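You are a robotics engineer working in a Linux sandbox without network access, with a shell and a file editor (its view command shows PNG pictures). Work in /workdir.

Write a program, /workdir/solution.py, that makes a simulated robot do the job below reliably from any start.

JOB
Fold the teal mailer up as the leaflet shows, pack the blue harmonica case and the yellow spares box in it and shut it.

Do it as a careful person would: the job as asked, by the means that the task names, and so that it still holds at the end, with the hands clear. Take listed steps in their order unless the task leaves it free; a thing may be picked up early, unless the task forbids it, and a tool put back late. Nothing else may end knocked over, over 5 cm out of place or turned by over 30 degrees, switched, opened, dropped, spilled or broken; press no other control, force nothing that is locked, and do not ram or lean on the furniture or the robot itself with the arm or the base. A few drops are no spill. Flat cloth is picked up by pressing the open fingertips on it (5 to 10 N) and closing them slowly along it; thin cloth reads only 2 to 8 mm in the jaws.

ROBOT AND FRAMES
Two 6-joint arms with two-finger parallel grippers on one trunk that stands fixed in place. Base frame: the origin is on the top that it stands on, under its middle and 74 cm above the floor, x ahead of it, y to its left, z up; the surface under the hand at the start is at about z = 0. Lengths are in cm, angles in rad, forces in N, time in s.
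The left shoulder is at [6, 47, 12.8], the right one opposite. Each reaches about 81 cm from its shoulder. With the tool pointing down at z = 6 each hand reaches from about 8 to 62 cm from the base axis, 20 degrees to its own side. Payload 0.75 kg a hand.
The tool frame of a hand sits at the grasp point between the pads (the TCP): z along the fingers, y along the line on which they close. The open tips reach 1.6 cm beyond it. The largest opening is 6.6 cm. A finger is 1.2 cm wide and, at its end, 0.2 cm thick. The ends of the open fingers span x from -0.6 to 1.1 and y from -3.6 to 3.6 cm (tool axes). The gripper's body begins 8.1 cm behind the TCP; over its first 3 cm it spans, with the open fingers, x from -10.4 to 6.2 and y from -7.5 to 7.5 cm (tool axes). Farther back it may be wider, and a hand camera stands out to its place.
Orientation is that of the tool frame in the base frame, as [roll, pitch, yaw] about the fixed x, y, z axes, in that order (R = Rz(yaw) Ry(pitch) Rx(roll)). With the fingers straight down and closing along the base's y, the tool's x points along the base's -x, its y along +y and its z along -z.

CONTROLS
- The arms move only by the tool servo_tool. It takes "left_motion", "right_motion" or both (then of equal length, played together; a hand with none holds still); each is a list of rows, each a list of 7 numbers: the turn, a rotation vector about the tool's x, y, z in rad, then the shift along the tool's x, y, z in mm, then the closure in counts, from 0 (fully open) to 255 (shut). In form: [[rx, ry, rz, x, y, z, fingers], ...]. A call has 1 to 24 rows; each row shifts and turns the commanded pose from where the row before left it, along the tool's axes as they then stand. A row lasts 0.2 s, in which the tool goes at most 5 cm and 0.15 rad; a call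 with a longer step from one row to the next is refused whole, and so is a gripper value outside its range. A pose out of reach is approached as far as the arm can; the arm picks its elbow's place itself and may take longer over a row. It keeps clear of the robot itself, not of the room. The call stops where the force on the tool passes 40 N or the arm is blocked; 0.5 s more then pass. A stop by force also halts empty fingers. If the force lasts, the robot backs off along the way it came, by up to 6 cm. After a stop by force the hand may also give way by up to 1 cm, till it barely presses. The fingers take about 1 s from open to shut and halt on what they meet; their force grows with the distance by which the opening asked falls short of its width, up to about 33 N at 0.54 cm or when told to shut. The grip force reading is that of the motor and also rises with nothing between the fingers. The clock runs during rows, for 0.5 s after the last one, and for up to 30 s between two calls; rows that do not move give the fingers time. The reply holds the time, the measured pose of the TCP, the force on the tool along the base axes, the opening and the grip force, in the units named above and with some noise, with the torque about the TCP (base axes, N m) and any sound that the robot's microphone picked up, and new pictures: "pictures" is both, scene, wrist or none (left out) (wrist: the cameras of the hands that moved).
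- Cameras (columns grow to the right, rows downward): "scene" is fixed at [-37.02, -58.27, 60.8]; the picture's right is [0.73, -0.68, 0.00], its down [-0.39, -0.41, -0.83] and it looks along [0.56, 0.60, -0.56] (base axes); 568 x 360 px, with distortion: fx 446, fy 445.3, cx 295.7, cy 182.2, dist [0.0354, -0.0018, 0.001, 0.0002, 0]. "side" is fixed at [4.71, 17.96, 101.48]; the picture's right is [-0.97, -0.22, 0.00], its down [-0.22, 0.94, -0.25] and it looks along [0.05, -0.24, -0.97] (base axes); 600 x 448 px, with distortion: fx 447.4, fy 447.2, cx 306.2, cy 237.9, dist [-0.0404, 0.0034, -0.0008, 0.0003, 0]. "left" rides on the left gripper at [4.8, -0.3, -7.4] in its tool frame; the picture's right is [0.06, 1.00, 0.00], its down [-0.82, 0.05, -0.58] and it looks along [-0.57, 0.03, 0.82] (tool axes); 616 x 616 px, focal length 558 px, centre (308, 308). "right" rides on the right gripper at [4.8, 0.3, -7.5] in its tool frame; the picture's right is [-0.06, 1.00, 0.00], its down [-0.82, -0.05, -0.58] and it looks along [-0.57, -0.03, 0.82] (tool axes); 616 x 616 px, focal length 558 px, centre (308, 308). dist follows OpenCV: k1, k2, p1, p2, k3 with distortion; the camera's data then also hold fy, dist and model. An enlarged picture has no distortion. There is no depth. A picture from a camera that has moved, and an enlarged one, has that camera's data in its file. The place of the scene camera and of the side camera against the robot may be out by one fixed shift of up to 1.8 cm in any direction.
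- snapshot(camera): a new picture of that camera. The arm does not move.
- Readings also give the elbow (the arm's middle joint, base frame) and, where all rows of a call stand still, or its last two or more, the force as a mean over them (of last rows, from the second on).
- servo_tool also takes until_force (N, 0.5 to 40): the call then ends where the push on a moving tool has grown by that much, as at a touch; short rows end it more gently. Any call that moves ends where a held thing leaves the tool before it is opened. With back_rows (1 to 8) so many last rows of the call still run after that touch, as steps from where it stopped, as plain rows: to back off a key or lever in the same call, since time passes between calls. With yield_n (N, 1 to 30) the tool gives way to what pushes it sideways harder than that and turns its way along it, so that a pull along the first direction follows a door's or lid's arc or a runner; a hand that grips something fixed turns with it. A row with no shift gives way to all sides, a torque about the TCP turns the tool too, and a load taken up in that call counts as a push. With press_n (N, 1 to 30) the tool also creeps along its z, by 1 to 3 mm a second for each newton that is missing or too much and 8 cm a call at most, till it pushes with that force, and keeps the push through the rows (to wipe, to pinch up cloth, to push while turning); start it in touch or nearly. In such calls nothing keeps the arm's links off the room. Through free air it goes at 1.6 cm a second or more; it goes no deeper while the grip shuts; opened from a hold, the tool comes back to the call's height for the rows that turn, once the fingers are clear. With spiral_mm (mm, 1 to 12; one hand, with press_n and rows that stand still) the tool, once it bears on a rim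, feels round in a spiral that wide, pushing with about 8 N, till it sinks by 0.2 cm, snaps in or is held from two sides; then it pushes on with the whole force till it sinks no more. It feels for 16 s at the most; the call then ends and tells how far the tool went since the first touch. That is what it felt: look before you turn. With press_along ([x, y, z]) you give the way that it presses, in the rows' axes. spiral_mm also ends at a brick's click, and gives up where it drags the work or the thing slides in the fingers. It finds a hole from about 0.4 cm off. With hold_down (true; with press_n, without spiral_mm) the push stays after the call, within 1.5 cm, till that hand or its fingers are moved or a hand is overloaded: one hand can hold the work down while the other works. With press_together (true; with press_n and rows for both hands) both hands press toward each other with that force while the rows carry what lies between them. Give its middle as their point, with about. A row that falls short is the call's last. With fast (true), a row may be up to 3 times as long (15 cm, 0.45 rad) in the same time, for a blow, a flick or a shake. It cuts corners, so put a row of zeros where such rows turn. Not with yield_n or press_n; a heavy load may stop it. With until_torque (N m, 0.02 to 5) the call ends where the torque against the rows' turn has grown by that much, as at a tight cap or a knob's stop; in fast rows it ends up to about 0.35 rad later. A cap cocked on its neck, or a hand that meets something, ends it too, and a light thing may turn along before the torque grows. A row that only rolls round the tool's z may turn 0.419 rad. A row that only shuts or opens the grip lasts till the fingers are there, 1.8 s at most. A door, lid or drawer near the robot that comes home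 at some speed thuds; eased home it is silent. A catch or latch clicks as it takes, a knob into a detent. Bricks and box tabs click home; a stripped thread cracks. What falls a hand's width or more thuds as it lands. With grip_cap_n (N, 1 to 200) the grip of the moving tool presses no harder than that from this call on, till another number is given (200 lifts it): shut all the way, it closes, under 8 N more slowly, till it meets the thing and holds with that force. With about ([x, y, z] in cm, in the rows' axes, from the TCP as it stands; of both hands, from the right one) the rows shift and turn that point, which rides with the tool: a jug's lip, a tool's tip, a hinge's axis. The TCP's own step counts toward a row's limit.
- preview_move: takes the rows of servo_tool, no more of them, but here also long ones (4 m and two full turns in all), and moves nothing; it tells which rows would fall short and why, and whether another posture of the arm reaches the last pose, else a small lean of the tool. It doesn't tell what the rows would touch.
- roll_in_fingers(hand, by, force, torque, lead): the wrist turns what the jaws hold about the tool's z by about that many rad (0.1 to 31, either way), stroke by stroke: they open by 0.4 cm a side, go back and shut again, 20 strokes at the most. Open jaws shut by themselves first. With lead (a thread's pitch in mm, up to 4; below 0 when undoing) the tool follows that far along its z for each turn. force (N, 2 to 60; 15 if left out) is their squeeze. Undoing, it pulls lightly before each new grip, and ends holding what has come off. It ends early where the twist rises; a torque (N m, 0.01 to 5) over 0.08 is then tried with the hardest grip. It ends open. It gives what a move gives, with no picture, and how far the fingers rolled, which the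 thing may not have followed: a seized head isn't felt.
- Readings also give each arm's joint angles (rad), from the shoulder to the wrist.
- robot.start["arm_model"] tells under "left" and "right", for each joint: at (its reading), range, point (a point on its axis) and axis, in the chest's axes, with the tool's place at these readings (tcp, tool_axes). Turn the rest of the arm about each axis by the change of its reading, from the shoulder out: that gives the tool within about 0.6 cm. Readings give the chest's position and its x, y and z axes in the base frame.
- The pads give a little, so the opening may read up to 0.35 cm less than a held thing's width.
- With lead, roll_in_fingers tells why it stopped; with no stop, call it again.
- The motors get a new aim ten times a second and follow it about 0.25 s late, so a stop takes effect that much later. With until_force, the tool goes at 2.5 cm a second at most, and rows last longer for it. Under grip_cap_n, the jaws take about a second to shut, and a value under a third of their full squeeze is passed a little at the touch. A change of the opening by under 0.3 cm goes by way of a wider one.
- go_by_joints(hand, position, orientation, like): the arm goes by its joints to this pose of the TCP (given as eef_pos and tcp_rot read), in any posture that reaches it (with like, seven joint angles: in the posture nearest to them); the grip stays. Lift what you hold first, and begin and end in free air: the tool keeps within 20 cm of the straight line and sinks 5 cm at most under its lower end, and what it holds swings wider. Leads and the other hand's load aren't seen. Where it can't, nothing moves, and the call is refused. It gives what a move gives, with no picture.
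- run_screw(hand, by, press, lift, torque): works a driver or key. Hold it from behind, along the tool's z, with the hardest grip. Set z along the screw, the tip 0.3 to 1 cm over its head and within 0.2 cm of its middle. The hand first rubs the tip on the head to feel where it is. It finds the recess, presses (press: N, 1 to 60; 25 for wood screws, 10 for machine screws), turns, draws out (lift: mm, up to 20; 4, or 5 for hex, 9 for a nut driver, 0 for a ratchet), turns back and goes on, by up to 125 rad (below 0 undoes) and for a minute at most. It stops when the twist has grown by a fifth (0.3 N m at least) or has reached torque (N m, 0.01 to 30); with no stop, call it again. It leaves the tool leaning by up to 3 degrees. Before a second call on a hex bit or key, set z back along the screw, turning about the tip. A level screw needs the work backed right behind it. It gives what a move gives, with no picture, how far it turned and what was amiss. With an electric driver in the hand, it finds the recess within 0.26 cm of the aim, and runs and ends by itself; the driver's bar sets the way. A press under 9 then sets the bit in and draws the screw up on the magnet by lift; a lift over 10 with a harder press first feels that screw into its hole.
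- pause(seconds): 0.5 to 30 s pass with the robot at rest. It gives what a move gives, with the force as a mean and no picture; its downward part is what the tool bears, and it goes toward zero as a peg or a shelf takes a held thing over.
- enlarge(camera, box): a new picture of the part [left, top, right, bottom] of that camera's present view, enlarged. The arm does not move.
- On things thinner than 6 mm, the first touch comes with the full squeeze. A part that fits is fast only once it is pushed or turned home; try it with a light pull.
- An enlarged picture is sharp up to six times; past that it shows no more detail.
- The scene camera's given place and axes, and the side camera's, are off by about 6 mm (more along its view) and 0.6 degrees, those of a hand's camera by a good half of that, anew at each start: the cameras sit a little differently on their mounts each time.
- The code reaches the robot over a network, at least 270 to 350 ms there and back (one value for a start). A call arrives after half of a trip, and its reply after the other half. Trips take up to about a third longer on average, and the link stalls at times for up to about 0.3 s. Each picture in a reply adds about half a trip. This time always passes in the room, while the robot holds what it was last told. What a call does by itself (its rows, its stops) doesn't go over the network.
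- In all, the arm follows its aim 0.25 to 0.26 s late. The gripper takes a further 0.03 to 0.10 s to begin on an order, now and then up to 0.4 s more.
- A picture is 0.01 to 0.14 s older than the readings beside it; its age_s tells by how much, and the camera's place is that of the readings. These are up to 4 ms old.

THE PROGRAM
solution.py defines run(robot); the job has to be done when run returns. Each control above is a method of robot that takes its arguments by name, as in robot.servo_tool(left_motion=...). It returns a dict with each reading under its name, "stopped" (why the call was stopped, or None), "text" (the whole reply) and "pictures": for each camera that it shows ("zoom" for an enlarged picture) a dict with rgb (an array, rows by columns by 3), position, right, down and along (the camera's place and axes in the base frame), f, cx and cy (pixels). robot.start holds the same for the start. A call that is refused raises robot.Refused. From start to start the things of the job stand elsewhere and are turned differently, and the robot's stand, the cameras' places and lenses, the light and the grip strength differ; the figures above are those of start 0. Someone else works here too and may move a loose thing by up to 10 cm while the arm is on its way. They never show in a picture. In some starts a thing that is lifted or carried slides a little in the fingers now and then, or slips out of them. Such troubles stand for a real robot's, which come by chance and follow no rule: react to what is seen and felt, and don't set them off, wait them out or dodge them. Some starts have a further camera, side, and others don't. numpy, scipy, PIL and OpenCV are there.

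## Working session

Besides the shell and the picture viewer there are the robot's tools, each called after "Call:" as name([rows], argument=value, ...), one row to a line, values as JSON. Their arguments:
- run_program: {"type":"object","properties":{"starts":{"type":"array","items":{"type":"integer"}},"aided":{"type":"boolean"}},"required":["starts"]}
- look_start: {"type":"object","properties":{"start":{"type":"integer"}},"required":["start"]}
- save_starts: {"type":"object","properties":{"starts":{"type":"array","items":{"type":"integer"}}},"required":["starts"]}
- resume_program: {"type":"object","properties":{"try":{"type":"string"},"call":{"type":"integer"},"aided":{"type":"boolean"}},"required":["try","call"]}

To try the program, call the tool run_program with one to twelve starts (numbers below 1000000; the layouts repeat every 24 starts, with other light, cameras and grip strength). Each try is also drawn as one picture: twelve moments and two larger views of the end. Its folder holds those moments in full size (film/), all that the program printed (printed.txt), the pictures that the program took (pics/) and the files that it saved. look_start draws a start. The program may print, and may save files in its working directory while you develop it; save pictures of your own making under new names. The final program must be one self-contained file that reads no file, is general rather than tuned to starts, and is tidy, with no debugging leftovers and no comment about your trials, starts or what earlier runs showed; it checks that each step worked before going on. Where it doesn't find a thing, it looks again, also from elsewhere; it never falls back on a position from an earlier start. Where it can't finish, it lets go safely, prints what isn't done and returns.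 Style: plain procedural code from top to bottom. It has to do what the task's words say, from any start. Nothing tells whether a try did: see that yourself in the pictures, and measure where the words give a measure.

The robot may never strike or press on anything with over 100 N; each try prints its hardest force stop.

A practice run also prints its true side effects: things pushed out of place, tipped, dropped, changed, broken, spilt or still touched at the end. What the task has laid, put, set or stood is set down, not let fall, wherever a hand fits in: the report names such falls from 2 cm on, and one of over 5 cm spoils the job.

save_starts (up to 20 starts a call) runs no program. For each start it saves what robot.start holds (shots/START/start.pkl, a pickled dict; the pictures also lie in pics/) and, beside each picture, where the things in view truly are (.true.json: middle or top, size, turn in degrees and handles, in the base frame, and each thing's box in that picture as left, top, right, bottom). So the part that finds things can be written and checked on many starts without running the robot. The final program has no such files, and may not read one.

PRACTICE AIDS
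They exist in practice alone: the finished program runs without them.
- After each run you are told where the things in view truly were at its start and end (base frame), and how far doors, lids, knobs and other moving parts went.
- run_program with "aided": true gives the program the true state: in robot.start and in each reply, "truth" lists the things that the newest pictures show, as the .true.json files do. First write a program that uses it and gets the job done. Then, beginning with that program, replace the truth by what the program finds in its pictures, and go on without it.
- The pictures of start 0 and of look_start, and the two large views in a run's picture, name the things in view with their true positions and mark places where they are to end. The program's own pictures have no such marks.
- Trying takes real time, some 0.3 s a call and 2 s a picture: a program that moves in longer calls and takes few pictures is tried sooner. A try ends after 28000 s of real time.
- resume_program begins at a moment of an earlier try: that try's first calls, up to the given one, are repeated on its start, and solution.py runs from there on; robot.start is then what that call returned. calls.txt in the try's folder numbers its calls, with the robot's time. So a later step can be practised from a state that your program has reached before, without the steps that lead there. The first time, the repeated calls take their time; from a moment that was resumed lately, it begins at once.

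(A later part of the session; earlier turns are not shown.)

Call:
run_program(starts=[110,114,115,120,121,122,123,124,125,127,128,132], aided=true)

```text
start 110: the program ran to its end; ended at 945 s after 435 calls; force stops 0; side effects: none; picture: runs/061_start110/film.png
truly, at the start (base frame, cm): teal mailer middle [7.6, -18.4, 0.2], turned -112.0 degrees; blue harmonica case middle [14.8, 24.6, 1.8], turned 1.0 degrees; teal mailer inside top [8.0, -18.5, 0.3], turned -112.0 degrees; yellow spares box middle [15.0, 17.4, 1.3], turned 1.0 degrees; red patch lead middle [41.2, 24.2, 0.3]; red plug middle [50.9, 21.8, 0.6], turned -90.0 degrees; teal mailer left inner wall middle [15.7, 2.0, 0.2], turned to 0.0 degrees (shut 90.0, open 0.0); teal mailer left wall top middle [14.2, -1.7, 0.2], turned to 0.0 degrees (shut 90.0, open 0.0); goods tray middle [14.9, 21.0, 0.6], turned -89.0 degrees; red plug middle [50.9, 26.4, 0.6], turned -90.0 degrees; teal mailer left back ear middle [20.7, -10.1, 0.2], turned to 0.0 degrees (shut 90.0, open 0.0); teal mailer left lid wing middle [29.1, -14.1, 0.2], turned to 0.0 degrees (shut 90.0, open 0.0); teal mailer tuck flap middle [32.9, -28.4, 0.2], turned to -0.0 degrees (shut 90.0, open 0.0); mailer leaflet middle [55.0, -13.6, 13.3], turned -87.0 degrees; teal mailer lid middle [24.8, -25.2, 0.2], turned to -0.0 degrees (shut 90.0, open 0.0); teal mailer left outer wall middle [12.8, -5.4, 0.2], turned to -0.0 degrees (shut 90.0, open 0.0)
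truly, at the end (base frame, cm): teal mailer middle [24.9, -2.9, 0.2], turned -91.0 degrees; blue harmonica case middle [23.1, -3.1, 1.7], turned 90.0 degrees; teal mailer inside top [25.3, -2.9, 0.3], turned -91.0 degrees; yellow spares box middle [27.3, -3.2, 1.2], turned 90.0 degrees; teal mailer left wall top middle [25.1, 7.1, 7.5], turned to 86.0 degrees (shut 90.0, open 0.0); teal mailer left outer wall middle [25.1, 7.4, 3.8], turned to 89.6 degrees (shut 90.0, open 0.0); teal mailer left lid wing middle [25.4, 6.3, 4.5], turned to 89.2 degrees (shut 90.0, open 0.0); teal mailer left back ear middle [28.2, 7.0, 3.7], turned to 89.5 degrees (shut 90.0, open 0.0); teal mailer left inner wall middle [25.1, 6.7, 3.9], turned to 93.4 degrees (shut 90.0, open 0.0); teal mailer left front ear middle [21.9, 7.1, 3.7], turned to 89.5 degrees (shut 90.0, open 0.0); goods tray middle [14.9, 21.0, 0.6], turned -89.0 degrees; red patch lead middle [41.2, 24.2, 0.3]; trackball ball middle [27.7, -56.1, 3.1], turned 67.0 degrees; teal mailer lid middle [25.1, -2.9, 7.2], turned to 92.5 degrees (shut 90.0, open 0.0); small white dish middle [27.7, -56.1, 1.0], turned -113.0 degrees; teal mailer right wall top middle [24.7, -13.0, 7.5], turned to 85.0 degrees (shut 90.0, open 0.0)
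truly, parts that move: teal mailer left inner wall turns from 90 (shut) to 0 (open) degrees: 0 at the start, 0 to 110.1 on the way, 93.4 at the end; teal mailer left wall top turns from 90 (shut) to 0 (open) degrees: 0 at the start, 0 to 98 on the way, 86 at the end; teal mailer left back ear turns from 90 (shut) to 0 (open) degrees: 0 at the start, -44 to 144.9 on the way, 89.5 at the end; teal mailer left lid wing turns from 90 (shut) to 0 (open) degrees: 0 at the start, -9.3 to 104.4 on the way, 89.2 at the end; teal mailer tuck flap turns from 90 (shut) to 0 (open) degrees: -0 at the start, -0 to 113.3 on the way, 87.1 at the end; teal mailer lid turns from 90 (shut) to 0 (open) degrees: -0 at the start, -1.1 to 92.6 on the way, 92.5 at the end; teal mailer left outer wall turns from 90 (shut) to 0 (open) degrees: -0 at the start, -0.1 to 90.3 on the way, 89.6 at the end; teal mailer right lid wing turns from 90 (shut) to 0 (open) degrees: 0 at the start, 0 to 106.7 on the way, 89.2 at the end

start 114: the program ran to its end; ended at 985 s after 483 calls; force stops 0; side effects: none; picture: runs/061_start114/film.png
truly, at the start (base frame, cm): teal mailer middle [11.7, -17.0, 0.2], turned -68.0 degrees; blue harmonica case middle [16.6, 15.4, 1.8], turned 172.0 degrees; teal mailer inside top [12.1, -16.8, 0.3], turned -68.0 degrees; yellow spares box middle [17.6, 22.5, 1.3], turned 172.0 degrees; teal mailer right lid wing middle [33.2, -21.1, 0.2], turned to 0.0 degrees (shut 90.0, open 0.0); teal mailer left lid wing middle [24.3, 1.0, 0.2], turned to 0.0 degrees (shut 90.0, open 0.0); teal mailer tuck flap middle [37.0, -6.8, 0.2], turned to -0.0 degrees (shut 90.0, open 0.0); teal mailer right back ear middle [24.9, -25.1, 0.2], turned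 to 0.0 degrees (shut 90.0, open 0.0); teal mailer lid middle [28.8, -10.1, 0.2], turned to -0.0 degrees (shut 90.0, open 0.0); mailer leaflet middle [55.6, -9.8, 13.3], turned -94.0 degrees; teal mailer back wall middle [20.4, -13.5, 0.2], turned to -0.0 degrees (shut 90.0, open 0.0); red patch lead middle [41.2, 24.2, 0.3]; teal mailer left back ear middle [15.5, -1.9, 0.2], turned to 0.0 degrees (shut 90.0, open 0.0); teal mailer right outer wall middle [16.9, -29.9, 0.2], turned to -0.0 degrees (shut 90.0, open 0.0); teal mailer right wall top middle [18.4, -33.6, 0.2], turned to 0.0 degrees (shut 90.0, open 0.0); red plug middle [50.9, 21.8, 0.6], turned -90.0 degrees
truly, at the end (base frame, cm): teal mailer middle [24.6, -2.9, 0.2], turned -91.0 degrees; blue harmonica case middle [23.6, -2.9, 1.7], turned -91.0 degrees; teal mailer inside top [25.0, -2.9, 0.3], turned -91.0 degrees; yellow spares box middle [28.2, -2.9, 1.2], turned -91.0 degrees; teal mailer left wall top middle [24.7, 7.1, 7.5], turned to 83.8 degrees (shut 90.0, open 0.0); teal mailer left outer wall middle [24.7, 7.4, 3.8], turned to 89.7 degrees (shut 90.0, open 0.0); teal mailer left lid wing middle [24.9, 6.3, 4.5], turned to 89.2 degrees (shut 90.0, open 0.0); teal mailer left back ear middle [27.7, 7.1, 3.6], turned to 89.5 degrees (shut 90.0, open 0.0); teal mailer left inner wall middle [24.7, 6.7, 3.9], turned to 95.6 degrees (shut 90.0, open 0.0); teal mailer left front ear middle [21.5, 7.1, 3.7], turned to 89.5 degrees (shut 90.0, open 0.0); goods tray middle [16.9, 19.5, 0.6], turned 84.0 degrees; red patch lead middle [41.2, 24.2, 0.3]; trackball ball middle [43.3, -46.6, 3.1], turned 104.0 degrees; teal mailer lid middle [24.6, -2.9, 7.2], turned to 91.4 degrees (shut 90.0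, open 0.0); small white dish middle [43.3, -46.6, 1.0], turned -76.0 degrees; teal mailer back wall middle [30.2, -3.0, 3.8], turned to 91.0 degrees (shut 90.0, open 0.0)
truly, parts that move: teal mailer right lid wing turns from 90 (shut) to 0 (open) degrees: 0 at the start, -1.9 to 105.1 on the way, 89.2 at the end; teal mailer left lid wing turns from 90 (shut) to 0 (open) degrees: 0 at the start, -2.8 to 107.2 on the way, 89.2 at the end; teal mailer tuck flap turns from 90 (shut) to 0 (open) degrees: -0 at the start, -0.1 to 108.8 on the way, 88.2 at the end; teal mailer right back ear turns from 90 (shut) to 0 (open) degrees: 0 at the start, -25.1 to 142.5 on the way, 89.5 at the end; teal mailer lid turns from 90 (shut) to 0 (open) degrees: -0 at the start, -11.4 to 92.7 on the way, 91.4 at the end; teal mailer back wall turns from 90 (shut) to 0 (open) degrees: -0 at the start, -0 to 147 on the way, 91 at the end; teal mailer left back ear turns from 90 (shut) to 0 (open) degrees: 0 at the start, -40.8 to 143.5 on the way, 89.5 at the end; teal mailer right outer wall turns from 90 (shut) to 0 (open) degrees: -0 at the start, -6 to 90.3 on the way, 89.7 at the end

start 115: the program ran to its end; ended at 987 s after 480 calls; force stops 1, the hardest at 40 N; side effects: none; picture: runs/061_start115/film.png
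truly, at the start (base frame, cm): teal mailer middle [11.0, -16.4, 0.2], turned -84.0 degrees; blue harmonica case middle [8.4, 33.5, 1.8], turned 5.0 degrees; teal mailer inside top [11.4, -16.4, 0.3], turned -84.0 degrees; yellow spares box middle [9.0, 26.3, 1.3], turned 5.0 degrees; teal mailer tuck flap middle [38.1, -13.7, 0.2], turned to -0.0 degrees (shut 90.0, open 0.0); teal mailer lid middle [29.3, -14.6, 0.2], turned to -0.0 degrees (shut 90.0, open 0.0); teal mailer left lid wing middle [28.1, -2.7, 0.2], turned to 0.0 degrees (shut 90.0, open 0.0); red patch lead middle [41.2, 24.2, 0.3]; red t-shirt middle [39.7, 43.3, 4.8], its own corners (two of the hem, then the upper outer ends) [[38.9, 52.7, 0.7], [41.7, 42.3, 0.6], [26.8, 51.3, 1.6], [45.7, 50.3, 0.5]], the middle of its top edge [36.5, 32.2, 0.8], 12% lying open; mailer leaflet middle [55.2, -18.7, 13.3], turned -89.0 degrees; teal mailer back wall middle [20.3, -15.5, 0.2], turned to -0.0 degrees (shut 90.0, open 0.0); red plug middle [50.9, 26.4, 0.6], turned -90.0 degrees; white tub middle [37.5, 42.5, 4.3], turned -90.0 degrees; teal mailer left back ear middle [18.9, -3.1, 0.2], turned to 0.0 degrees (shut 90.0, open 0.0); red plug middle [50.9, 21.9, 0.6], turned -90.0 degrees; teal mailer right lid wing middle [30.5, -26.5, 0.2], turned to 0.0 degrees (shut 90.0, open 0.0)
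truly, at the end (base frame, cm): teal mailer middle [24.6, -2.4, 0.2], turned -89.0 degrees; blue harmonica case middle [23.2, -2.7, 1.7], turned 91.0 degrees; teal mailer inside top [25.0, -2.4, 0.3], turned -89.0 degrees; yellow spares box middle [28.1, -2.5, 1.2], turned 91.0 degrees; teal mailer left wall top middle [24.4, 7.6, 7.5], turned to 86.5 degrees (shut 90.0, open 0.0); teal mailer left outer wall middle [24.4, 7.9, 3.8], turned to 89.6 degrees (shut 90.0, open 0.0); teal mailer left lid wing middle [24.6, 6.8, 4.5], turned to 89.2 degrees (shut 90.0, open 0.0); teal mailer left back ear middle [27.5, 7.6, 3.6], turned to 89.5 degrees (shut 90.0, open 0.0); teal mailer left inner wall middle [24.4, 7.2, 3.9], turned to 92.9 degrees (shut 90.0, open 0.0); teal mailer left front ear middle [21.2, 7.5, 3.7], turned to 89.5 degrees (shut 90.0, open 0.0); trackball ball middle [29.6, -53.6, 3.1], turned 76.0 degrees; red patch lead middle [41.2, 24.2, 0.3]; teal mailer lid middle [24.6, -2.4, 7.2], turned to 91.9 degrees (shut 90.0, open 0.0); small white dish middle [29.6, -53.6, 1.0], turned -104.0 degrees; teal mailer back wall middle [30.2, -2.3, 3.8], turned to 90.6 degrees (shut 90.0, open 0.0); teal mailer right wall top middle [24.7, -12.4, 7.5], turned to 85.0 degrees (shut 90.0, open 0.0)
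truly, parts that move: teal mailer tuck flap turns from 90 (shut) to 0 (open) degrees: -0 at the start, -0 to 107.1 on the way, 87.7 at the end; teal mailer lid turns from 90 (shut) to 0 (open) degrees: -0 at the start, -1.9 to 92.5 on the way, 91.9 at the end; teal mailer left lid wing turns from 90 (shut) to 0 (open) degrees: 0 at the start, -10.8 to 106.4 on the way, 89.2 at the end; teal mailer back wall turns from 90 (shut) to 0 (open) degrees: -0 at the start, -0 to 149.3 on the way, 90.6 at the end; teal mailer left back ear turns from 90 (shut) to 0 (open) degrees: 0 at the start, -44.2 to 145.2 on the way, 89.5 at the end; teal mailer right lid wing turns from 90 (shut) to 0 (open) degrees: 0 at the start, -0.5 to 107.6 on the way, 89.2 at the end; teal mailer left inner wall turns from 90 (shut) to 0 (open) degrees: 0 at the start, 0 to 110.1 on the way, 92.9 at the end; teal mailer right back ear turns from 90 (shut) to 0 (open) degrees: 0 at the start, -32.7 to 147.2 on the way, 89.5 at the end

start 120: the program ran to its end; ended at 919 s after 445 calls; force stops 0; side effects: none; picture: runs/061_start120/film.png
truly, at the start (base frame, cm): teal mailer middle [6.8, -19.0, 0.2], turned -77.0 degrees; blue harmonica case middle [15.1, 24.0, 1.8], turned 2.0 degrees; teal mailer inside top [7.2, -18.9, 0.3], turned -77.0 degrees; yellow spares box middle [15.4, 16.8, 1.3], turned 2.0 degrees; teal mailer left lid wing middle [22.1, -3.3, 0.2], turned to 0.0 degrees (shut 90.0, open 0.0); teal mailer tuck flap middle [33.3, -12.9, 0.2], turned to -0.0 degrees (shut 90.0, open 0.0); teal mailer lid middle [24.8, -14.9, 0.2], turned to -0.0 degrees (shut 90.0, open 0.0); red patch lead middle [41.2, 24.2, 0.3]; teal mailer left back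 ear middle [12.9, -4.8, 0.2], turned to 0.0 degrees (shut 90.0, open 0.0); red plug middle [50.9, 21.9, 0.6], turned -90.0 degrees; mailer leaflet middle [55.4, -18.1, 13.3], turned -94.0 degrees; teal mailer right lid wing middle [27.4, -26.5, 0.2], turned to 0.0 degrees (shut 90.0, open 0.0); goods tray middle [15.3, 20.4, 0.6], turned -88.0 degrees; red plug middle [50.9, 26.4, 0.6], turned -90.0 degrees; teal mailer back wall middle [15.9, -16.9, 0.2], turned to -0.0 degrees (shut 90.0, open 0.0); teal mailer right back ear middle [18.5, -29.2, 0.2], turned to 0.0 degrees (shut 90.0, open 0.0)
truly, at the end (base frame, cm): teal mailer middle [25.0, -3.1, 0.2], turned -92.0 degrees; blue harmonica case middle [23.6, -3.2, 1.7], turned 88.0 degrees; teal mailer inside top [25.4, -3.1, 0.3], turned -92.0 degrees; yellow spares box middle [27.9, -3.2, 1.2], turned 88.0 degrees; teal mailer left wall top middle [25.3, 6.9, 7.5], turned to 85.7 degrees (shut 90.0, open 0.0); teal mailer left outer wall middle [25.3, 7.2, 3.8], turned to 89.6 degrees (shut 90.0, open 0.0); teal mailer left lid wing middle [25.5, 6.1, 4.5], turned to 89.2 degrees (shut 90.0, open 0.0); teal mailer left inner wall middle [25.3, 6.5, 3.9], turned to 93.7 degrees (shut 90.0, open 0.0); teal mailer left back ear middle [28.4, 6.8, 3.6], turned to 89.5 degrees (shut 90.0, open 0.0); teal mailer left front ear middle [22.2, 7.0, 3.7], turned to 89.5 degrees (shut 90.0, open 0.0); goods tray middle [15.3, 20.4, 0.6], turned -88.0 degrees; trackball ball middle [29.3, -54.3, 3.1], turned 85.0 degrees; red patch lead middle [41.2, 24.2, 0.3]; teal mailer lid middle [25.0, -3.1, 7.2], turned to 91.8 degrees (shut 90.0, open 0.0); small white dish middle [29.3, -54.3, 1.0], turned -95.0 degrees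; teal mailer right wall top middle [24.6, -13.1, 7.5], turned to 85.1 degrees (shut 90.0, open 0.0)
truly, parts that move: teal mailer left lid wing turns from 90 (shut) to 0 (open) degrees: 0 at the start, -13.3 to 106.8 on the way, 89.2 at the end; teal mailer tuck flap turns from 90 (shut) to 0 (open) degrees: -0 at the start, -0 to 110.1 on the way, 87.8 at the end; teal mailer lid turns from 90 (shut) to 0 (open) degrees: -0 at the start, -2.3 to 92.6 on the way, 91.8 at the end; teal mailer left back ear turns from 90 (shut) to 0 (open) degrees: 0 at the start, -43.9 to 147.4 on the way, 89.5 at the end; teal mailer right lid wing turns from 90 (shut) to 0 (open) degrees: 0 at the start, -1.2 to 106 on the way, 89.2 at the end; teal mailer back wall turns from 90 (shut) to 0 (open) degrees: -0 at the start, -0 to 149.9 on the way, 90.6 at the end; teal mailer right back ear turns from 90 (shut) to 0 (open) degrees: 0 at the start, -35.3 to 144.3 on the way, 89.5 at the end; teal mailer right inner wall turns from 90 (shut) to 0 (open) degrees: 0 at the start, 0 to 107.4 on the way, 94.3 at the end

start 121: the program ran to its end; ended at 930 s after 456 calls; force stops 0; side effects: none; picture: runs/061_start121/film.png
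truly, at the start (base frame, cm): teal mailer middle [5.3, -17.5, 0.2], turned -75.0 degrees; blue harmonica case middle [7.8, 24.4, 1.8], turned 1.0 degrees; teal mailer inside top [5.7, -17.4, 0.3], turned -75.0 degrees; yellow spares box middle [7.9, 17.2, 1.3], turned 1.0 degrees; teal mailer left lid wing middle [20.1, -1.3, 0.2], turned to 0.0 degrees (shut 90.0, open 0.0); teal mailer tuck flap middle [31.7, -10.6, 0.2], turned to -0.0 degrees (shut 90.0, open 0.0); teal mailer right lid wing middle [26.2, -24.3, 0.2], turned to 0.0 degrees (shut 90.0, open 0.0); red patch lead middle [36.2, 24.2, 0.3]; red plug middle [45.9, 21.9, 0.6], turned -90.0 degrees; mailer leaflet middle [50.9, -14.8, 13.3], turned -98.0 degrees; teal mailer right back ear middle [17.4, -27.3, 0.2], turned to 0.0 degrees (shut 90.0, open 0.0); teal mailer lid middle [23.2, -12.8, 0.2], turned to -0.0 degrees (shut 90.0, open 0.0); red plug middle [45.9, 26.4, 0.6], turned -90.0 degrees; trackball ball middle [23.1, -52.9, 3.1], turned 84.0 degrees; teal mailer left back ear middle [11.0, -3.0, 0.2], turned to 0.0 degrees (shut 90.0, open 0.0); small white dish middle [23.1, -52.9, 1.0], turned -96.0 degrees
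truly, at the end (base frame, cm): teal mailer middle [25.2, -1.9, 0.2], turned -89.0 degrees; blue harmonica case middle [24.1, -1.9, 1.7], turned -89.0 degrees; teal mailer inside top [25.6, -1.9, 0.3], turned -89.0 degrees; yellow spares box middle [28.8, -1.7, 1.2], turned -89.0 degrees; teal mailer left wall top middle [25.0, 8.1, 7.5], turned to 85.3 degrees (shut 90.0, open 0.0); teal mailer left outer wall middle [25.0, 8.4, 3.8], turned to 89.6 degrees (shut 90.0, open 0.0); teal mailer left lid wing middle [25.3, 7.3, 4.5], turned to 89.2 degrees (shut 90.0, open 0.0); teal mailer left back ear middle [28.1, 8.2, 3.7], turned to 89.5 degrees (shut 90.0, open 0.0); teal mailer left inner wall middle [25.0, 7.7, 3.9], turned to 94.1 degrees (shut 90.0, open 0.0); teal mailer left front ear middle [21.8, 8.0, 3.7], turned to 89.5 degrees (shut 90.0, open 0.0); red patch lead middle [36.2, 24.2, 0.3]; trackball ball middle [23.1, -52.9, 3.1], turned 84.0 degrees; teal mailer lid middle [25.4, -1.9, 7.2], turned to 92.5 degrees (shut 90.0, open 0.0); small white dish middle [23.1, -52.9, 1.0], turned -96.0 degrees; red plug middle [45.9, 21.9, 0.6], turned -90.0 degrees; teal mailer back wall middle [30.9, -1.8, 3.8], turned to 89.9 degrees (shut 90.0, open 0.0)
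truly, parts that move: teal mailer left lid wing turns from 90 (shut) to 0 (open) degrees: 0 at the start, -10.4 to 105.4 on the way, 89.2 at the end; teal mailer tuck flap turns from 90 (shut) to 0 (open) degrees: -0 at the start, -1.2 to 108.7 on the way, 87.1 at the end; teal mailer right lid wing turns from 90 (shut) to 0 (open) degrees: 0 at the start, -0.7 to 107.4 on the way, 89.2 at the end; teal mailer right back ear turns from 90 (shut) to 0 (open) degrees: 0 at the start, -30.2 to 142.5 on the way, 89.5 at the end; teal mailer lid turns from 90 (shut) to 0 (open) degrees: -0 at the start, -1.3 to 92.6 on the way, 92.5 at the end; teal mailer left back ear turns from 90 (shut) to 0 (open) degrees: 0 at the start, -42.2 to 146.1 on the way, 89.5 at the end; teal mailer right inner wall turns from 90 (shut) to 0 (open) degrees: 0 at the start, 0 to 99.5 on the way, 94 at the end; teal mailer right wall top turns from 90 (shut) to 0 (open) degrees: 0 at the start, -0.1 to 97.5 on the way, 85.4 at the end

start 122: the program ran to its end; ended at 968 s after 444 calls; force stops 0; side effects: none; picture: runs/061_start122/film.png
truly, at the start (base frame, cm): teal mailer middle [5.2, -18.7, 0.2], turned -89.0 degrees; blue harmonica case middle [18.1, 23.7, 1.8], turned -1.0 degrees; teal mailer inside top [5.6, -18.7, 0.3], turned -89.0 degrees; yellow spares box middle [18.0, 16.5, 1.3], turned -1.0 degrees; teal mailer left lid wing middle [23.5, -6.6, 0.2], turned to 0.0 degrees (shut 90.0, open 0.0); red patch lead middle [41.2, 24.2, 0.3]; teal mailer tuck flap middle [32.5, -18.5, 0.2], turned to -0.0 degrees (shut 90.0, open 0.0); teal mailer left back ear middle [14.3, -6.1, 0.2], turned to 0.0 degrees (shut 90.0, open 0.0); red plug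 middle [50.9, 21.9, 0.6], turned -90.0 degrees; goods tray middle [18.1, 20.1, 0.6], turned -91.0 degrees; mailer leaflet middle [55.6, -17.2, 13.3], turned -79.0 degrees; teal mailer right lid wing middle [23.7, -30.5, 0.2], turned to 0.0 degrees (shut 90.0, open 0.0); teal mailer lid middle [23.7, -18.6, 0.2], turned to -0.0 degrees (shut 90.0, open 0.0); red plug middle [50.9, 26.4, 0.6], turned -90.0 degrees; trackball ball middle [43.5, -45.7, 3.1], turned 86.0 degrees; teal mailer right back ear middle [14.5, -31.2, 0.2], turned to 0.0 degrees (shut 90.0, open 0.0)
truly, at the end (base frame, cm): teal mailer middle [25.1, -2.8, 0.2], turned -90.0 degrees; blue harmonica case middle [23.8, -2.8, 1.7], turned -92.0 degrees; teal mailer inside top [25.5, -2.8, 0.3], turned -90.0 degrees; yellow spares box middle [28.7, -2.8, 1.2], turned 90.0 degrees; teal mailer left wall top middle [25.1, 7.2, 7.5], turned to 86.1 degrees (shut 90.0, open 0.0); teal mailer left outer wall middle [25.1, 7.5, 3.8], turned to 89.6 degrees (shut 90.0, open 0.0); teal mailer left lid wing middle [25.3, 6.4, 4.5], turned to 89.2 degrees (shut 90.0, open 0.0); teal mailer left back ear middle [28.2, 7.2, 3.6], turned to 89.5 degrees (shut 90.0, open 0.0); teal mailer left inner wall middle [25.1, 6.8, 3.9], turned to 93.3 degrees (shut 90.0, open 0.0); teal mailer left front ear middle [21.9, 7.2, 3.7], turned to 89.5 degrees (shut 90.0, open 0.0); goods tray middle [18.1, 20.1, 0.6], turned -91.0 degrees; red patch lead middle [41.2, 24.2, 0.3]; trackball ball middle [43.5, -45.7, 3.1], turned 86.0 degrees; teal mailer lid middle [25.2, -2.8, 7.2], turned to 92.0 degrees (shut 90.0, open 0.0); small white dish middle [43.5, -45.7, 1.0], turned -94.0 degrees; teal mailer right wall top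 middle [25.2, -12.9, 7.5], turned to 84.9 degrees (shut 90.0, open 0.0)
truly, parts that move: teal mailer left lid wing turns from 90 (shut) to 0 (open) degrees: 0 at the start, -10.7 to 111.9 on the way, 89.2 at the end; teal mailer tuck flap turns from 90 (shut) to 0 (open) degrees: -0 at the start, -0 to 106.7 on the way, 87.6 at the end; teal mailer left back ear turns from 90 (shut) to 0 (open) degrees: 0 at the start, -42.8 to 143.7 on the way, 89.5 at the end; teal mailer right lid wing turns from 90 (shut) to 0 (open) degrees: 0 at the start, -2.1 to 106.4 on the way, 89.2 at the end; teal mailer lid turns from 90 (shut) to 0 (open) degrees: -0 at the start, -2.3 to 95.2 on the way, 92 at the end; teal mailer right back ear turns from 90 (shut) to 0 (open) degrees: 0 at the start, -28.6 to 151.3 on the way, 89.5 at the end; teal mailer left inner wall turns from 90 (shut) to 0 (open) degrees: 0 at the start, 0 to 109.6 on the way, 93.3 at the end; teal mailer right wall top turns from 90 (shut) to 0 (open) degrees: 0 at the start, -0.5 to 95.4 on the way, 84.9 at the end

start 123: the program ran to its end; ended at 343 s after 175 calls; force stops 0; side effects: none; picture: runs/061_start123/film.png
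truly, at the start (base frame, cm): teal mailer middle [8.8, -18.4, 0.2], turned -90.0 degrees; blue harmonica case middle [6.7, 24.2, 1.8], turned 3.0 degrees; teal mailer inside top [9.2, -18.4, 0.3], turned -90.0 degrees; yellow spares box middle [7.0, 17.0, 1.3], turned 3.0 degrees; teal mailer left lid wing middle [27.1, -6.5, 0.2], turned to 0.0 degrees (shut 90.0, open 0.0); teal mailer left back ear middle [17.9, -5.9, 0.2], turned to 0.0 degrees (shut 90.0, open 0.0); mailer leaflet middle [49.3, -20.3, 13.3], turned -96.0 degrees; red patch lead middle [36.2, 24.2, 0.3]; teal mailer right lid wing middle [27.2, -30.3, 0.2], turned to 0.0 degrees (shut 90.0, open 0.0); red plug middle [45.9, 21.8, 0.6], turned -90.0 degrees; teal mailer tuck flap middle [36.0, -18.3, 0.2], turned to -0.0 degrees (shut 90.0, open 0.0); teal mailer lid middle [27.2, -18.4, 0.2], turned to -0.0 degrees (shut 90.0, open 0.0); teal mailer right back ear middle [18.0, -30.9, 0.2], turned to 0.0 degrees (shut 90.0, open 0.0); red plug middle [45.9, 26.4, 0.6], turned -90.0 degrees; teal mailer back wall middle [18.1, -18.4, 0.2], turned to -0.0 degrees (shut 90.0, open 0.0); teal mailer left inner wall middle [8.7, 3.5, 0.2], turned to 0.0 degrees (shut 90.0, open 0.0)
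truly, at the end (base frame, cm): teal mailer middle [26.0, -18.6, 0.2], turned -87.0 degrees; blue harmonica case middle [6.7, 24.2, 1.8], turned 3.0 degrees; teal mailer inside top [26.4, -18.5, 0.3], turned -87.0 degrees; yellow spares box middle [7.0, 17.0, 1.3], turned 3.0 degrees; teal mailer right lid wing middle [33.7, -30.1, 12.8], turned to 0.3 degrees (shut 90.0, open 0.0); teal mailer right back ear middle [33.2, -30.6, 3.6], turned to -13.0 degrees (shut 90.0, open 0.0); teal mailer tuck flap middle [34.1, -18.1, 21.6], turned to -1.0 degrees (shut 90.0, open 0.0); teal mailer right wall top middle [26.9, -36.5, 0.2], turned to -0.5 degrees (shut 90.0, open 0.0); teal mailer right inner wall middle [27.1, -40.4, 0.2], turned to 0.6 degrees (shut 90.0, open 0.0); teal mailer right outer wall middle [26.7, -32.5, 0.2], turned to 0.0 degrees (shut 90.0, open 0.0); teal mailer lid middle [33.1, -18.2, 12.9], turned to 0.1 degrees (shut 90.0, open 0.0); teal mailer right front ear middle [17.5, -31.6, 0.2], turned to -0.0 degrees (shut 90.0, open 0.0); red patch lead middle [36.2, 24.2, 0.3]; trackball ball middle [20.2, -53.5, 3.1], turned 77.0 degrees; teal mailer back wall middle [32.0, -18.2, 3.8], turned to 83.3 degrees (shut 90.0, open 0.0); teal mailer left inner wall middle [24.8, 3.3, 0.2], turned to -0.0 degrees (shut 90.0, open 0.0)
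truly, parts that move: teal mailer left lid wing turns from 90 (shut) to 0 (open) degrees: 0 at the start, 0 to 0.4 on the way, 0.3 at the end; teal mailer left back ear turns from 90 (shut) to 0 (open) degrees: 0 at the start, -43.1 to 57.9 on the way, -14.5 at the end; teal mailer right lid wing turns from 90 (shut) to 0 (open) degrees: 0 at the start, 0 to 0.4 on the way, 0.3 at the end; teal mailer tuck flap turns from 90 (shut) to 0 (open) degrees: -0 at the start, -1.1 to -0 on the way, -1 at the end; teal mailer lid turns from 90 (shut) to 0 (open) degrees: -0 at the start, -3.4 to 0.2 on the way, 0.1 at the end; teal mailer right back ear turns from 90 (shut) to 0 (open) degrees: 0 at the start, -28.5 to 0.2 on the way, -13 at the end; teal mailer back wall turns from 90 (shut) to 0 (open) degrees: -0 at the start, -0.1 to 148.5 on the way, 83.3 at the end; teal mailer left inner wall turns from 90 (shut) to 0 (open) degrees: 0 at the start, 0 to 0 on the way, -0 at the end

start 124: the program ran to its end; ended at 516 s after 227 calls; force stops 0; side effects: none; picture: runs/061_start124/film.png
truly, at the start (base frame, cm): teal mailer middle [11.0, -18.4, 0.2], turned -93.0 degrees; blue harmonica case middle [12.3, 27.1, 1.8], turned -75.0 degrees; teal mailer inside top [11.4, -18.4, 0.3], turned -93.0 degrees; yellow spares box middle [5.3, 25.2, 1.3], turned -75.0 degrees; teal mailer tuck flap middle [38.1, -19.9, 0.2], turned to -0.0 degrees (shut 90.0, open 0.0); mailer leaflet middle [56.5, -9.5, 13.3], turned -71.0 degrees; teal mailer lid middle [29.4, -19.4, 0.2], turned to -0.0 degrees (shut 90.0, open 0.0); teal mailer left lid wing middle [30.0, -7.5, 0.2], turned to 0.0 degrees (shut 90.0, open 0.0); red patch lead middle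 [41.2, 24.2, 0.3]; teal mailer right lid wing middle [28.6, -31.3, 0.2], turned to 0.0 degrees (shut 90.0, open 0.0); teal mailer back wall middle [20.3, -18.9, 0.2], turned to -0.0 degrees (shut 90.0, open 0.0); teal mailer left back ear middle [20.8, -6.4, 0.2], turned to 0.0 degrees (shut 90.0, open 0.0); red plug middle [50.9, 21.8, 0.6], turned -90.0 degrees; teal mailer left inner wall middle [12.2, 3.5, 0.2], turned to 0.0 degrees (shut 90.0, open 0.0); red plug middle [50.9, 26.4, 0.6], turned -90.0 degrees; teal mailer left wall top middle [12.0, -0.4, 0.2], turned to 0.0 degrees (shut 90.0, open 0.0)
truly, at the end (base frame, cm): teal mailer middle [23.2, -17.1, 0.2], turned -90.0 degrees; blue harmonica case middle [12.3, 27.1, 1.8], turned -75.0 degrees; teal mailer inside top [23.6, -17.1, 0.3], turned -90.0 degrees; yellow spares box middle [5.3, 25.2, 1.3], turned -75.0 degrees; teal mailer right lid wing middle [31.0, -28.9, 12.7], turned to 0.1 degrees (shut 90.0, open 0.0); teal mailer right back ear middle [30.2, -29.4, 3.5], turned to -16.2 degrees (shut 90.0, open 0.0); teal mailer right inner wall middle [23.3, -39.0, 0.2], turned to 0.3 degrees (shut 90.0, open 0.0); teal mailer right wall top middle [23.3, -35.0, 0.2], turned to 0.5 degrees (shut 90.0, open 0.0); teal mailer tuck flap middle [32.4, -17.0, 21.4], turned to -0.0 degrees (shut 90.0, open 0.0); teal mailer right front ear middle [16.9, -29.6, 3.6], turned to -12.3 degrees (shut 90.0, open 0.0); teal mailer right outer wall middle [23.2, -31.1, 0.2], turned to 0.1 degrees (shut 90.0, open 0.0); teal mailer lid middle [31.0, -17.0, 12.8], turned to 0.4 degrees (shut 90.0, open 0.0); red patch lead middle [41.2, 24.2, 0.3]; teal mailer left lid wing middle [30.9, -5.1, 12.7], turned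 to 1.3 degrees (shut 90.0, open 0.0); teal mailer left wall top middle [23.1, -2.1, 6.2], turned to 38.0 degrees (shut 90.0, open 0.0); trackball ball middle [25.9, -57.1, 3.1], turned 85.0 degrees
truly, parts that move: teal mailer tuck flap turns from 90 (shut) to 0 (open) degrees: -0 at the start, -0 to -0 on the way, -0 at the end; teal mailer lid turns from 90 (shut) to 0 (open) degrees: -0 at the start, -0.1 to 0.7 on the way, 0.4 at the end; teal mailer left lid wing turns from 90 (shut) to 0 (open) degrees: 0 at the start, 0 to 4.2 on the way, 1.3 at the end; teal mailer right lid wing turns from 90 (shut) to 0 (open) degrees: 0 at the start, 0 to 0.2 on the way, 0.1 at the end; teal mailer back wall turns from 90 (shut) to 0 (open) degrees: -0 at the start, -0 to 149.8 on the way, 80.1 at the end; teal mailer left back ear turns from 90 (shut) to 0 (open) degrees: 0 at the start, -45.5 to 132.5 on the way, 78.9 at the end; teal mailer left inner wall turns from 90 (shut) to 0 (open) degrees: 0 at the start, 0 to 122.9 on the way, 73.2 at the end; teal mailer left wall top turns from 90 (shut) to 0 (open) degrees: 0 at the start, 0 to 69.8 on the way, 38 at the end

start 125: the program ran to its end; ended at 944 s after 456 calls; force stops 0; side effects: none; picture: runs/061_start125/film.png
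truly, at the start (base frame, cm): teal mailer middle [13.3, -13.6, 0.2], turned -101.0 degrees; blue harmonica case middle [14.0, 24.6, 1.8], turned 0.0 degrees; teal mailer inside top [13.6, -13.7, 0.3], turned -101.0 degrees; yellow spares box middle [14.0, 17.4, 1.3], turned 0.0 degrees; teal mailer left back ear middle [24.7, -3.1, 0.2], turned to 0.0 degrees (shut 90.0, open 0.0); teal mailer left lid wing middle [33.6, -5.6, 0.2], turned to 0.0 degrees (shut 90.0, open 0.0); teal mailer back wall middle [22.4, -15.4, 0.2], turned to -0.0 degrees (shut 90.0, open 0.0); teal mailer lid middle [31.3, -17.3, 0.2], turned to -0.0 degrees (shut 90.0, open 0.0); red patch lead middle [41.2, 24.2, 0.3]; teal mailer left outer wall middle [16.0, 0.1, 0.2], turned to -0.0 degrees (shut 90.0, open 0.0); teal mailer left inner wall middle [17.6, 7.9, 0.2], turned to 0.0 degrees (shut 90.0, open 0.0); teal mailer tuck flap middle [39.9, -19.0, 0.2], turned to -0.0 degrees (shut 90.0, open 0.0); teal mailer left wall top middle [16.8, 4.0, 0.2], turned to 0.0 degrees (shut 90.0, open 0.0); red plug middle [50.9, 21.9, 0.6], turned -90.0 degrees; goods tray middle [14.0, 21.0, 0.6], turned -90.0 degrees; red plug middle [50.9, 26.4, 0.6], turned -90.0 degrees
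truly, at the end (base frame, cm): teal mailer middle [24.2, -3.1, 0.2], turned -91.0 degrees; blue harmonica case middle [23.1, -3.1, 1.7], turned 88.0 degrees; teal mailer inside top [24.6, -3.1, 0.3], turned -91.0 degrees; yellow spares box middle [27.8, -3.2, 1.2], turned 89.0 degrees; teal mailer left wall top middle [24.3, 6.9, 7.5], turned to 83.0 degrees (shut 90.0, open 0.0); teal mailer left outer wall middle [24.3, 7.3, 3.8], turned to 89.7 degrees (shut 90.0, open 0.0); teal mailer left lid wing middle [24.5, 6.1, 4.5], turned to 89.2 degrees (shut 90.0, open 0.0); teal mailer left back ear middle [27.4, 6.9, 3.6], turned to 89.5 degrees (shut 90.0, open 0.0); teal mailer left inner wall middle [24.3, 6.5, 3.9], turned to 96.4 degrees (shut 90.0, open 0.0); teal mailer left front ear middle [21.1, 7.0, 3.7], turned to 89.5 degrees (shut 90.0, open 0.0); goods tray middle [14.0, 21.0, 0.6], turned -90.0 degrees; red patch lead middle [41.2, 24.2, 0.3]; trackball ball middle [25.4, -56.3, 3.1], turned 113.0 degrees; teal mailer lid middle [24.3, -3.1, 7.2], turned to 91.7 degrees (shut 90.0, open 0.0); small white dish middle [25.4, -56.3, 1.0], turned -67.0 degrees; teal mailer right wall top middle [24.1, -13.1, 7.5], turned to 84.4 degrees (shut 90.0, open 0.0)
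truly, parts that move: teal mailer left back ear turns from 90 (shut) to 0 (open) degrees: 0 at the start, -42.8 to 144.3 on the way, 89.5 at the end; teal mailer left lid wing turns from 90 (shut) to 0 (open) degrees: 0 at the start, -10.6 to 108.1 on the way, 89.2 at the end; teal mailer back wall turns from 90 (shut) to 0 (open) degrees: -0 at the start, -0 to 149.3 on the way, 90.7 at the end; teal mailer lid turns from 90 (shut) to 0 (open) degrees: -0 at the start, -1.7 to 91.7 on the way, 91.7 at the end; teal mailer left outer wall turns from 90 (shut) to 0 (open) degrees: -0 at the start, -0.1 to 90.3 on the way, 89.7 at the end; teal mailer left inner wall turns from 90 (shut) to 0 (open) degrees: 0 at the start, 0 to 110.6 on the way, 96.4 at the end; teal mailer tuck flap turns from 90 (shut) to 0 (open) degrees: -0 at the start, -0.1 to 112.7 on the way, 88 at the end; teal mailer left wall top turns from 90 (shut) to 0 (open) degrees: 0 at the start, 0 to 95.4 on the way, 83 at the end

start 127: the program ran to its end; ended at 961 s after 468 calls; force stops 0; side effects: none; picture: runs/061_start127/film.png
truly, at the start (base frame, cm): teal mailer middle [6.5, -17.9, 0.2], turned -71.0 degrees; blue harmonica case middle [8.1, 23.8, 1.8], turned -7.0 degrees; teal mailer inside top [6.9, -17.7, 0.3], turned -71.0 degrees; yellow spares box middle [7.2, 16.6, 1.3], turned -7.0 degrees; teal mailer left lid wing middle [20.1, -0.7, 0.2], turned to 0.0 degrees (shut 90.0, open 0.0); teal mailer tuck flap middle [32.3, -9.1, 0.2], turned to -0.0 degrees (shut 90.0, open 0.0); teal mailer lid middle [24.0, -11.9, 0.2], turned to -0.0 degrees (shut 90.0, open 0.0); teal mailer left back ear middle [11.2, -3.1, 0.2], turned to 0.0 degrees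 (shut 90.0, open 0.0); teal mailer back wall middle [15.3, -14.9, 0.2], turned to -0.0 degrees (shut 90.0, open 0.0); teal mailer right lid wing middle [27.8, -23.2, 0.2], turned to 0.0 degrees (shut 90.0, open 0.0); teal mailer right back ear middle [19.2, -26.8, 0.2], turned to 0.0 degrees (shut 90.0, open 0.0); mailer leaflet middle [56.7, -3.8, 13.3], turned -96.0 degrees; teal mailer right inner wall middle [13.6, -38.6, 0.2], turned to 0.0 degrees (shut 90.0, open 0.0); teal mailer right wall top middle [12.3, -34.9, 0.2], turned to 0.0 degrees (shut 90.0, open 0.0); trackball ball middle [22.4, -55.1, 3.1], turned 74.0 degrees; teal mailer right outer wall middle [11.0, -31.1, 0.2], turned to -0.0 degrees (shut 90.0, open 0.0)
truly, at the end (base frame, cm): teal mailer middle [23.5, -3.2, 0.2], turned -90.0 degrees; blue harmonica case middle [22.6, -3.4, 1.7], turned 90.0 degrees; teal mailer inside top [23.9, -3.2, 0.3], turned -90.0 degrees; yellow spares box middle [27.1, -3.3, 1.2], turned -90.0 degrees; teal mailer left wall top middle [23.5, 6.8, 7.5], turned to 82.6 degrees (shut 90.0, open 0.0); teal mailer left outer wall middle [23.5, 7.1, 3.8], turned to 89.7 degrees (shut 90.0, open 0.0); teal mailer left lid wing middle [24.0, 6.0, 4.5], turned to 89.2 degrees (shut 90.0, open 0.0); teal mailer left back ear middle [26.7, 6.8, 3.7], turned to 89.5 degrees (shut 90.0, open 0.0); teal mailer left inner wall middle [23.5, 6.4, 3.9], turned to 96.8 degrees (shut 90.0, open 0.0); teal mailer left front ear middle [20.3, 6.8, 3.7], turned to 89.5 degrees (shut 90.0, open 0.0); trackball ball middle [22.4, -55.1, 3.1], turned 74.0 degrees; red patch lead middle [41.2, 24.2, 0.3]; teal mailer lid middle [23.9, -3.2, 7.2], turned to 94.0 degrees (shut 90.0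, open 0.0); small white dish middle [22.4, -55.1, 1.0], turned -106.0 degrees; goods tray middle [7.7, 20.2, 0.6], turned -97.0 degrees; teal mailer back wall middle [29.3, -3.2, 3.8], turned to 88.4 degrees (shut 90.0, open 0.0)
truly, parts that move: teal mailer left lid wing turns from 90 (shut) to 0 (open) degrees: 0 at the start, -10.1 to 105.9 on the way, 89.2 at the end; teal mailer tuck flap turns from 90 (shut) to 0 (open) degrees: -0 at the start, -0 to 103.9 on the way, 85.4 at the end; teal mailer lid turns from 90 (shut) to 0 (open) degrees: -0 at the start, -0.2 to 95.9 on the way, 94 at the end; teal mailer left back ear turns from 90 (shut) to 0 (open) degrees: 0 at the start, -43.1 to 140 on the way, 89.5 at the end; teal mailer back wall turns from 90 (shut) to 0 (open) degrees: -0 at the start, -0 to 148.3 on the way, 88.4 at the end; teal mailer right lid wing turns from 90 (shut) to 0 (open) degrees: 0 at the start, -1 to 105.9 on the way, 89.2 at the end; teal mailer right back ear turns from 90 (shut) to 0 (open) degrees: 0 at the start, -28.2 to 142.5 on the way, 89.5 at the end; teal mailer right inner wall turns from 90 (shut) to 0 (open) degrees: 0 at the start, 0 to 110.3 on the way, 96.9 at the end

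start 128: the program ran to its end; ended at 1025 s after 513 calls; force stops 0; side effects: none; picture: runs/061_start128/film.png
truly, at the start (base frame, cm): teal mailer middle [10.0, -18.7, 0.2], turned -60.0 degrees; blue harmonica case middle [13.8, 27.0, 1.8], turned -78.0 degrees; teal mailer inside top [10.3, -18.5, 0.3], turned -60.0 degrees; yellow spares box middle [6.8, 25.4, 1.3], turned -78.0 degrees; teal mailer right lid wing middle [31.9, -19.9, 0.2], turned to 0.0 degrees (shut 90.0, open 0.0); mailer leaflet middle [55.4, -21.7, 13.3], turned -102.0 degrees; teal mailer tuck flap middle [33.6, -5.2, 0.2], turned to -0.0 degrees (shut 90.0, open 0.0); teal mailer lid middle [26.0, -9.5, 0.2], turned to -0.0 degrees (shut 90.0, open 0.0); teal mailer right back ear middle [24.2, -25.0, 0.2], turned to 0.0 degrees (shut 90.0, open 0.0); red patch lead middle [41.2, 24.2, 0.3]; teal mailer left lid wing middle [20.0, 0.8, 0.2], turned to 0.0 degrees (shut 90.0, open 0.0); teal mailer back wall middle [18.1, -14.1, 0.2], turned to -0.0 degrees (shut 90.0, open 0.0); red plug middle [50.9, 21.8, 0.6], turned -90.0 degrees; red plug middle [50.9, 26.4, 0.6], turned -90.0 degrees; teal mailer right outer wall middle [16.9, -30.9, 0.2], turned to -0.0 degrees (shut 90.0, open 0.0); teal mailer right wall top middle [18.9, -34.3, 0.2], turned to 0.0 degrees (shut 90.0, open 0.0)
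truly, at the end (base frame, cm): teal mailer middle [25.0, -2.6, 0.2], turned -91.0 degrees; blue harmonica case middle [23.9, -2.7, 1.7], turned -92.0 degrees; teal mailer inside top [25.4, -2.7, 0.3], turned -91.0 degrees; yellow spares box middle [28.6, -2.6, 1.2], turned -91.0 degrees; teal mailer left wall top middle [25.2, 7.4, 7.5], turned to 84.1 degrees (shut 90.0, open 0.0); teal mailer left outer wall middle [25.2, 7.7, 3.8], turned to 89.6 degrees (shut 90.0, open 0.0); teal mailer left lid wing middle [25.5, 6.6, 4.5], turned to 89.2 degrees (shut 90.0, open 0.0); teal mailer left back ear middle [28.3, 7.3, 3.7], turned to 89.5 degrees (shut 90.0, open 0.0); teal mailer left inner wall middle [25.2, 7.0, 3.9], turned to 95.3 degrees (shut 90.0, open 0.0); teal mailer left front ear middle [22.0, 7.4, 3.7], turned to 89.5 degrees (shut 90.0, open 0.0); red patch lead middle [41.2, 24.2, 0.3]; trackball ball middle [25.9, -55.3, 3.1], turned 88.0 degrees; teal mailer lid middle [25.2, -2.6, 7.2], turned to 92.5 degrees (shut 90.0, open 0.0); goods tray middle [10.3, 26.2, 0.6], turned -168.0 degrees; small white dish middle [25.9, -55.3, 1.0], turned -92.0 degrees; teal mailer back wall middle [30.7, -2.7, 3.8], turned to 90.0 degrees (shut 90.0, open 0.0)
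truly, parts that move: teal mailer right lid wing turns from 90 (shut) to 0 (open) degrees: 0 at the start, -1.8 to 105.9 on the way, 89.2 at the end; teal mailer tuck flap turns from 90 (shut) to 0 (open) degrees: -0 at the start, -0 to 107.6 on the way, 87.1 at the end; teal mailer lid turns from 90 (shut) to 0 (open) degrees: -0 at the start, -2.5 to 93.9 on the way, 92.5 at the end; teal mailer right back ear turns from 90 (shut) to 0 (open) degrees: 0 at the start, -27.8 to 145.2 on the way, 89.5 at the end; teal mailer left lid wing turns from 90 (shut) to 0 (open) degrees: 0 at the start, -10.8 to 105.2 on the way, 89.2 at the end; teal mailer back wall turns from 90 (shut) to 0 (open) degrees: -0 at the start, -0 to 147.7 on the way, 90 at the end; teal mailer right outer wall turns from 90 (shut) to 0 (open) degrees: -0 at the start, -6.5 to 90.3 on the way, 89.6 at the end; teal mailer right wall top turns from 90 (shut) to 0 (open) degrees: 0 at the start, -0.7 to 93.8 on the way, 84.4 at the end

start 132: the program ran to its end; ended at 508 s after 226 calls; force stops 0; side effects: none; picture: runs/061_start132/film.png
truly, at the start (base frame, cm): teal mailer middle [10.3, -16.6, 0.2], turned -100.0 degrees; blue harmonica case middle [13.0, 24.1, 1.8], turned 1.0 degrees; teal mailer inside top [10.7, -16.7, 0.3], turned -100.0 degrees; yellow spares box middle [13.1, 16.9, 1.3], turned 1.0 degrees; teal mailer tuck flap middle [37.1, -21.3, 0.2], turned to -0.0 degrees (shut 90.0, open 0.0); teal mailer lid middle [28.4, -19.8, 0.2], turned to -0.0 degrees (shut 90.0, open 0.0); mailer leaflet middle [56.1, -18.2, 13.3], turned -83.0 degrees; teal mailer right lid wing middle [26.4, -31.5, 0.2], turned to 0.0 degrees (shut 90.0, open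 0.0); teal mailer left lid wing middle [30.4, -8.0, 0.2], turned to 0.0 degrees (shut 90.0, open 0.0); red patch lead middle [41.2, 24.2, 0.3]; teal mailer back wall middle [19.5, -18.2, 0.2], turned to -0.0 degrees (shut 90.0, open 0.0); teal mailer left back ear middle [21.4, -5.8, 0.2], turned to 0.0 degrees (shut 90.0, open 0.0); red plug middle [50.9, 21.8, 0.6], turned -90.0 degrees; teal mailer left inner wall middle [14.0, 5.0, 0.2], turned to 0.0 degrees (shut 90.0, open 0.0); teal mailer right back ear middle [17.2, -30.5, 0.2], turned to 0.0 degrees (shut 90.0, open 0.0); teal mailer left wall top middle [13.4, 1.1, 0.2], turned to 0.0 degrees (shut 90.0, open 0.0)
truly, at the end (base frame, cm): teal mailer middle [22.9, -17.2, 0.2], turned -90.0 degrees; blue harmonica case middle [13.0, 24.1, 1.8], turned 1.0 degrees; teal mailer inside top [23.3, -17.2, 0.3], turned -90.0 degrees; yellow spares box middle [13.1, 16.9, 1.3], turned 1.0 degrees; teal mailer right lid wing middle [30.6, -29.1, 12.7], turned to 0.2 degrees (shut 90.0, open 0.0); teal mailer right back ear middle [30.0, -29.6, 3.5], turned to -18.5 degrees (shut 90.0, open 0.0); teal mailer right inner wall middle [23.0, -39.1, 0.2], turned to 0.1 degrees (shut 90.0, open 0.0); teal mailer right wall top middle [23.0, -35.2, 0.2], turned to 0.2 degrees (shut 90.0, open 0.0); teal mailer tuck flap middle [32.0, -17.2, 21.5], turned to -0.0 degrees (shut 90.0, open 0.0); teal mailer right front ear middle [16.6, -29.7, 3.6], turned to -11.2 degrees (shut 90.0, open 0.0); teal mailer right outer wall middle [23.0, -31.2, 0.2], turned to 0.2 degrees (shut 90.0, open 0.0); teal mailer lid middle [30.6, -17.2, 12.8], turned to 0.3 degrees (shut 90.0, open 0.0); goods tray middle [13.0, 20.5, 0.6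], turned -89.0 degrees; red patch lead middle [41.2, 24.2, 0.3]; trackball ball middle [24.0, -56.2, 3.1], turned 92.0 degrees; teal mailer left lid wing middle [30.5, -5.3, 12.7], turned to 1.2 degrees (shut 90.0, open 0.0)
truly, parts that move: teal mailer tuck flap turns from 90 (shut) to 0 (open) degrees: -0 at the start, -0 to -0 on the way, -0 at the end; teal mailer lid turns from 90 (shut) to 0 (open) degrees: -0 at the start, -0.1 to 0.7 on the way, 0.3 at the end; teal mailer right lid wing turns from 90 (shut) to 0 (open) degrees: 0 at the start, 0 to 0.2 on the way, 0.2 at the end; teal mailer left lid wing turns from 90 (shut) to 0 (open) degrees: 0 at the start, 0 to 4 on the way, 1.2 at the end; teal mailer back wall turns from 90 (shut) to 0 (open) degrees: -0 at the start, -0 to 150.9 on the way, 80.7 at the end; teal mailer left back ear turns from 90 (shut) to 0 (open) degrees: 0 at the start, -45.4 to 135.9 on the way, 79.3 at the end; teal mailer left inner wall turns from 90 (shut) to 0 (open) degrees: 0 at the start, 0 to 120.9 on the way, 72.1 at the end; teal mailer right back ear turns from 90 (shut) to 0 (open) degrees: 0 at the start, -39.3 to 0.2 on the way, -18.5 at the end
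```

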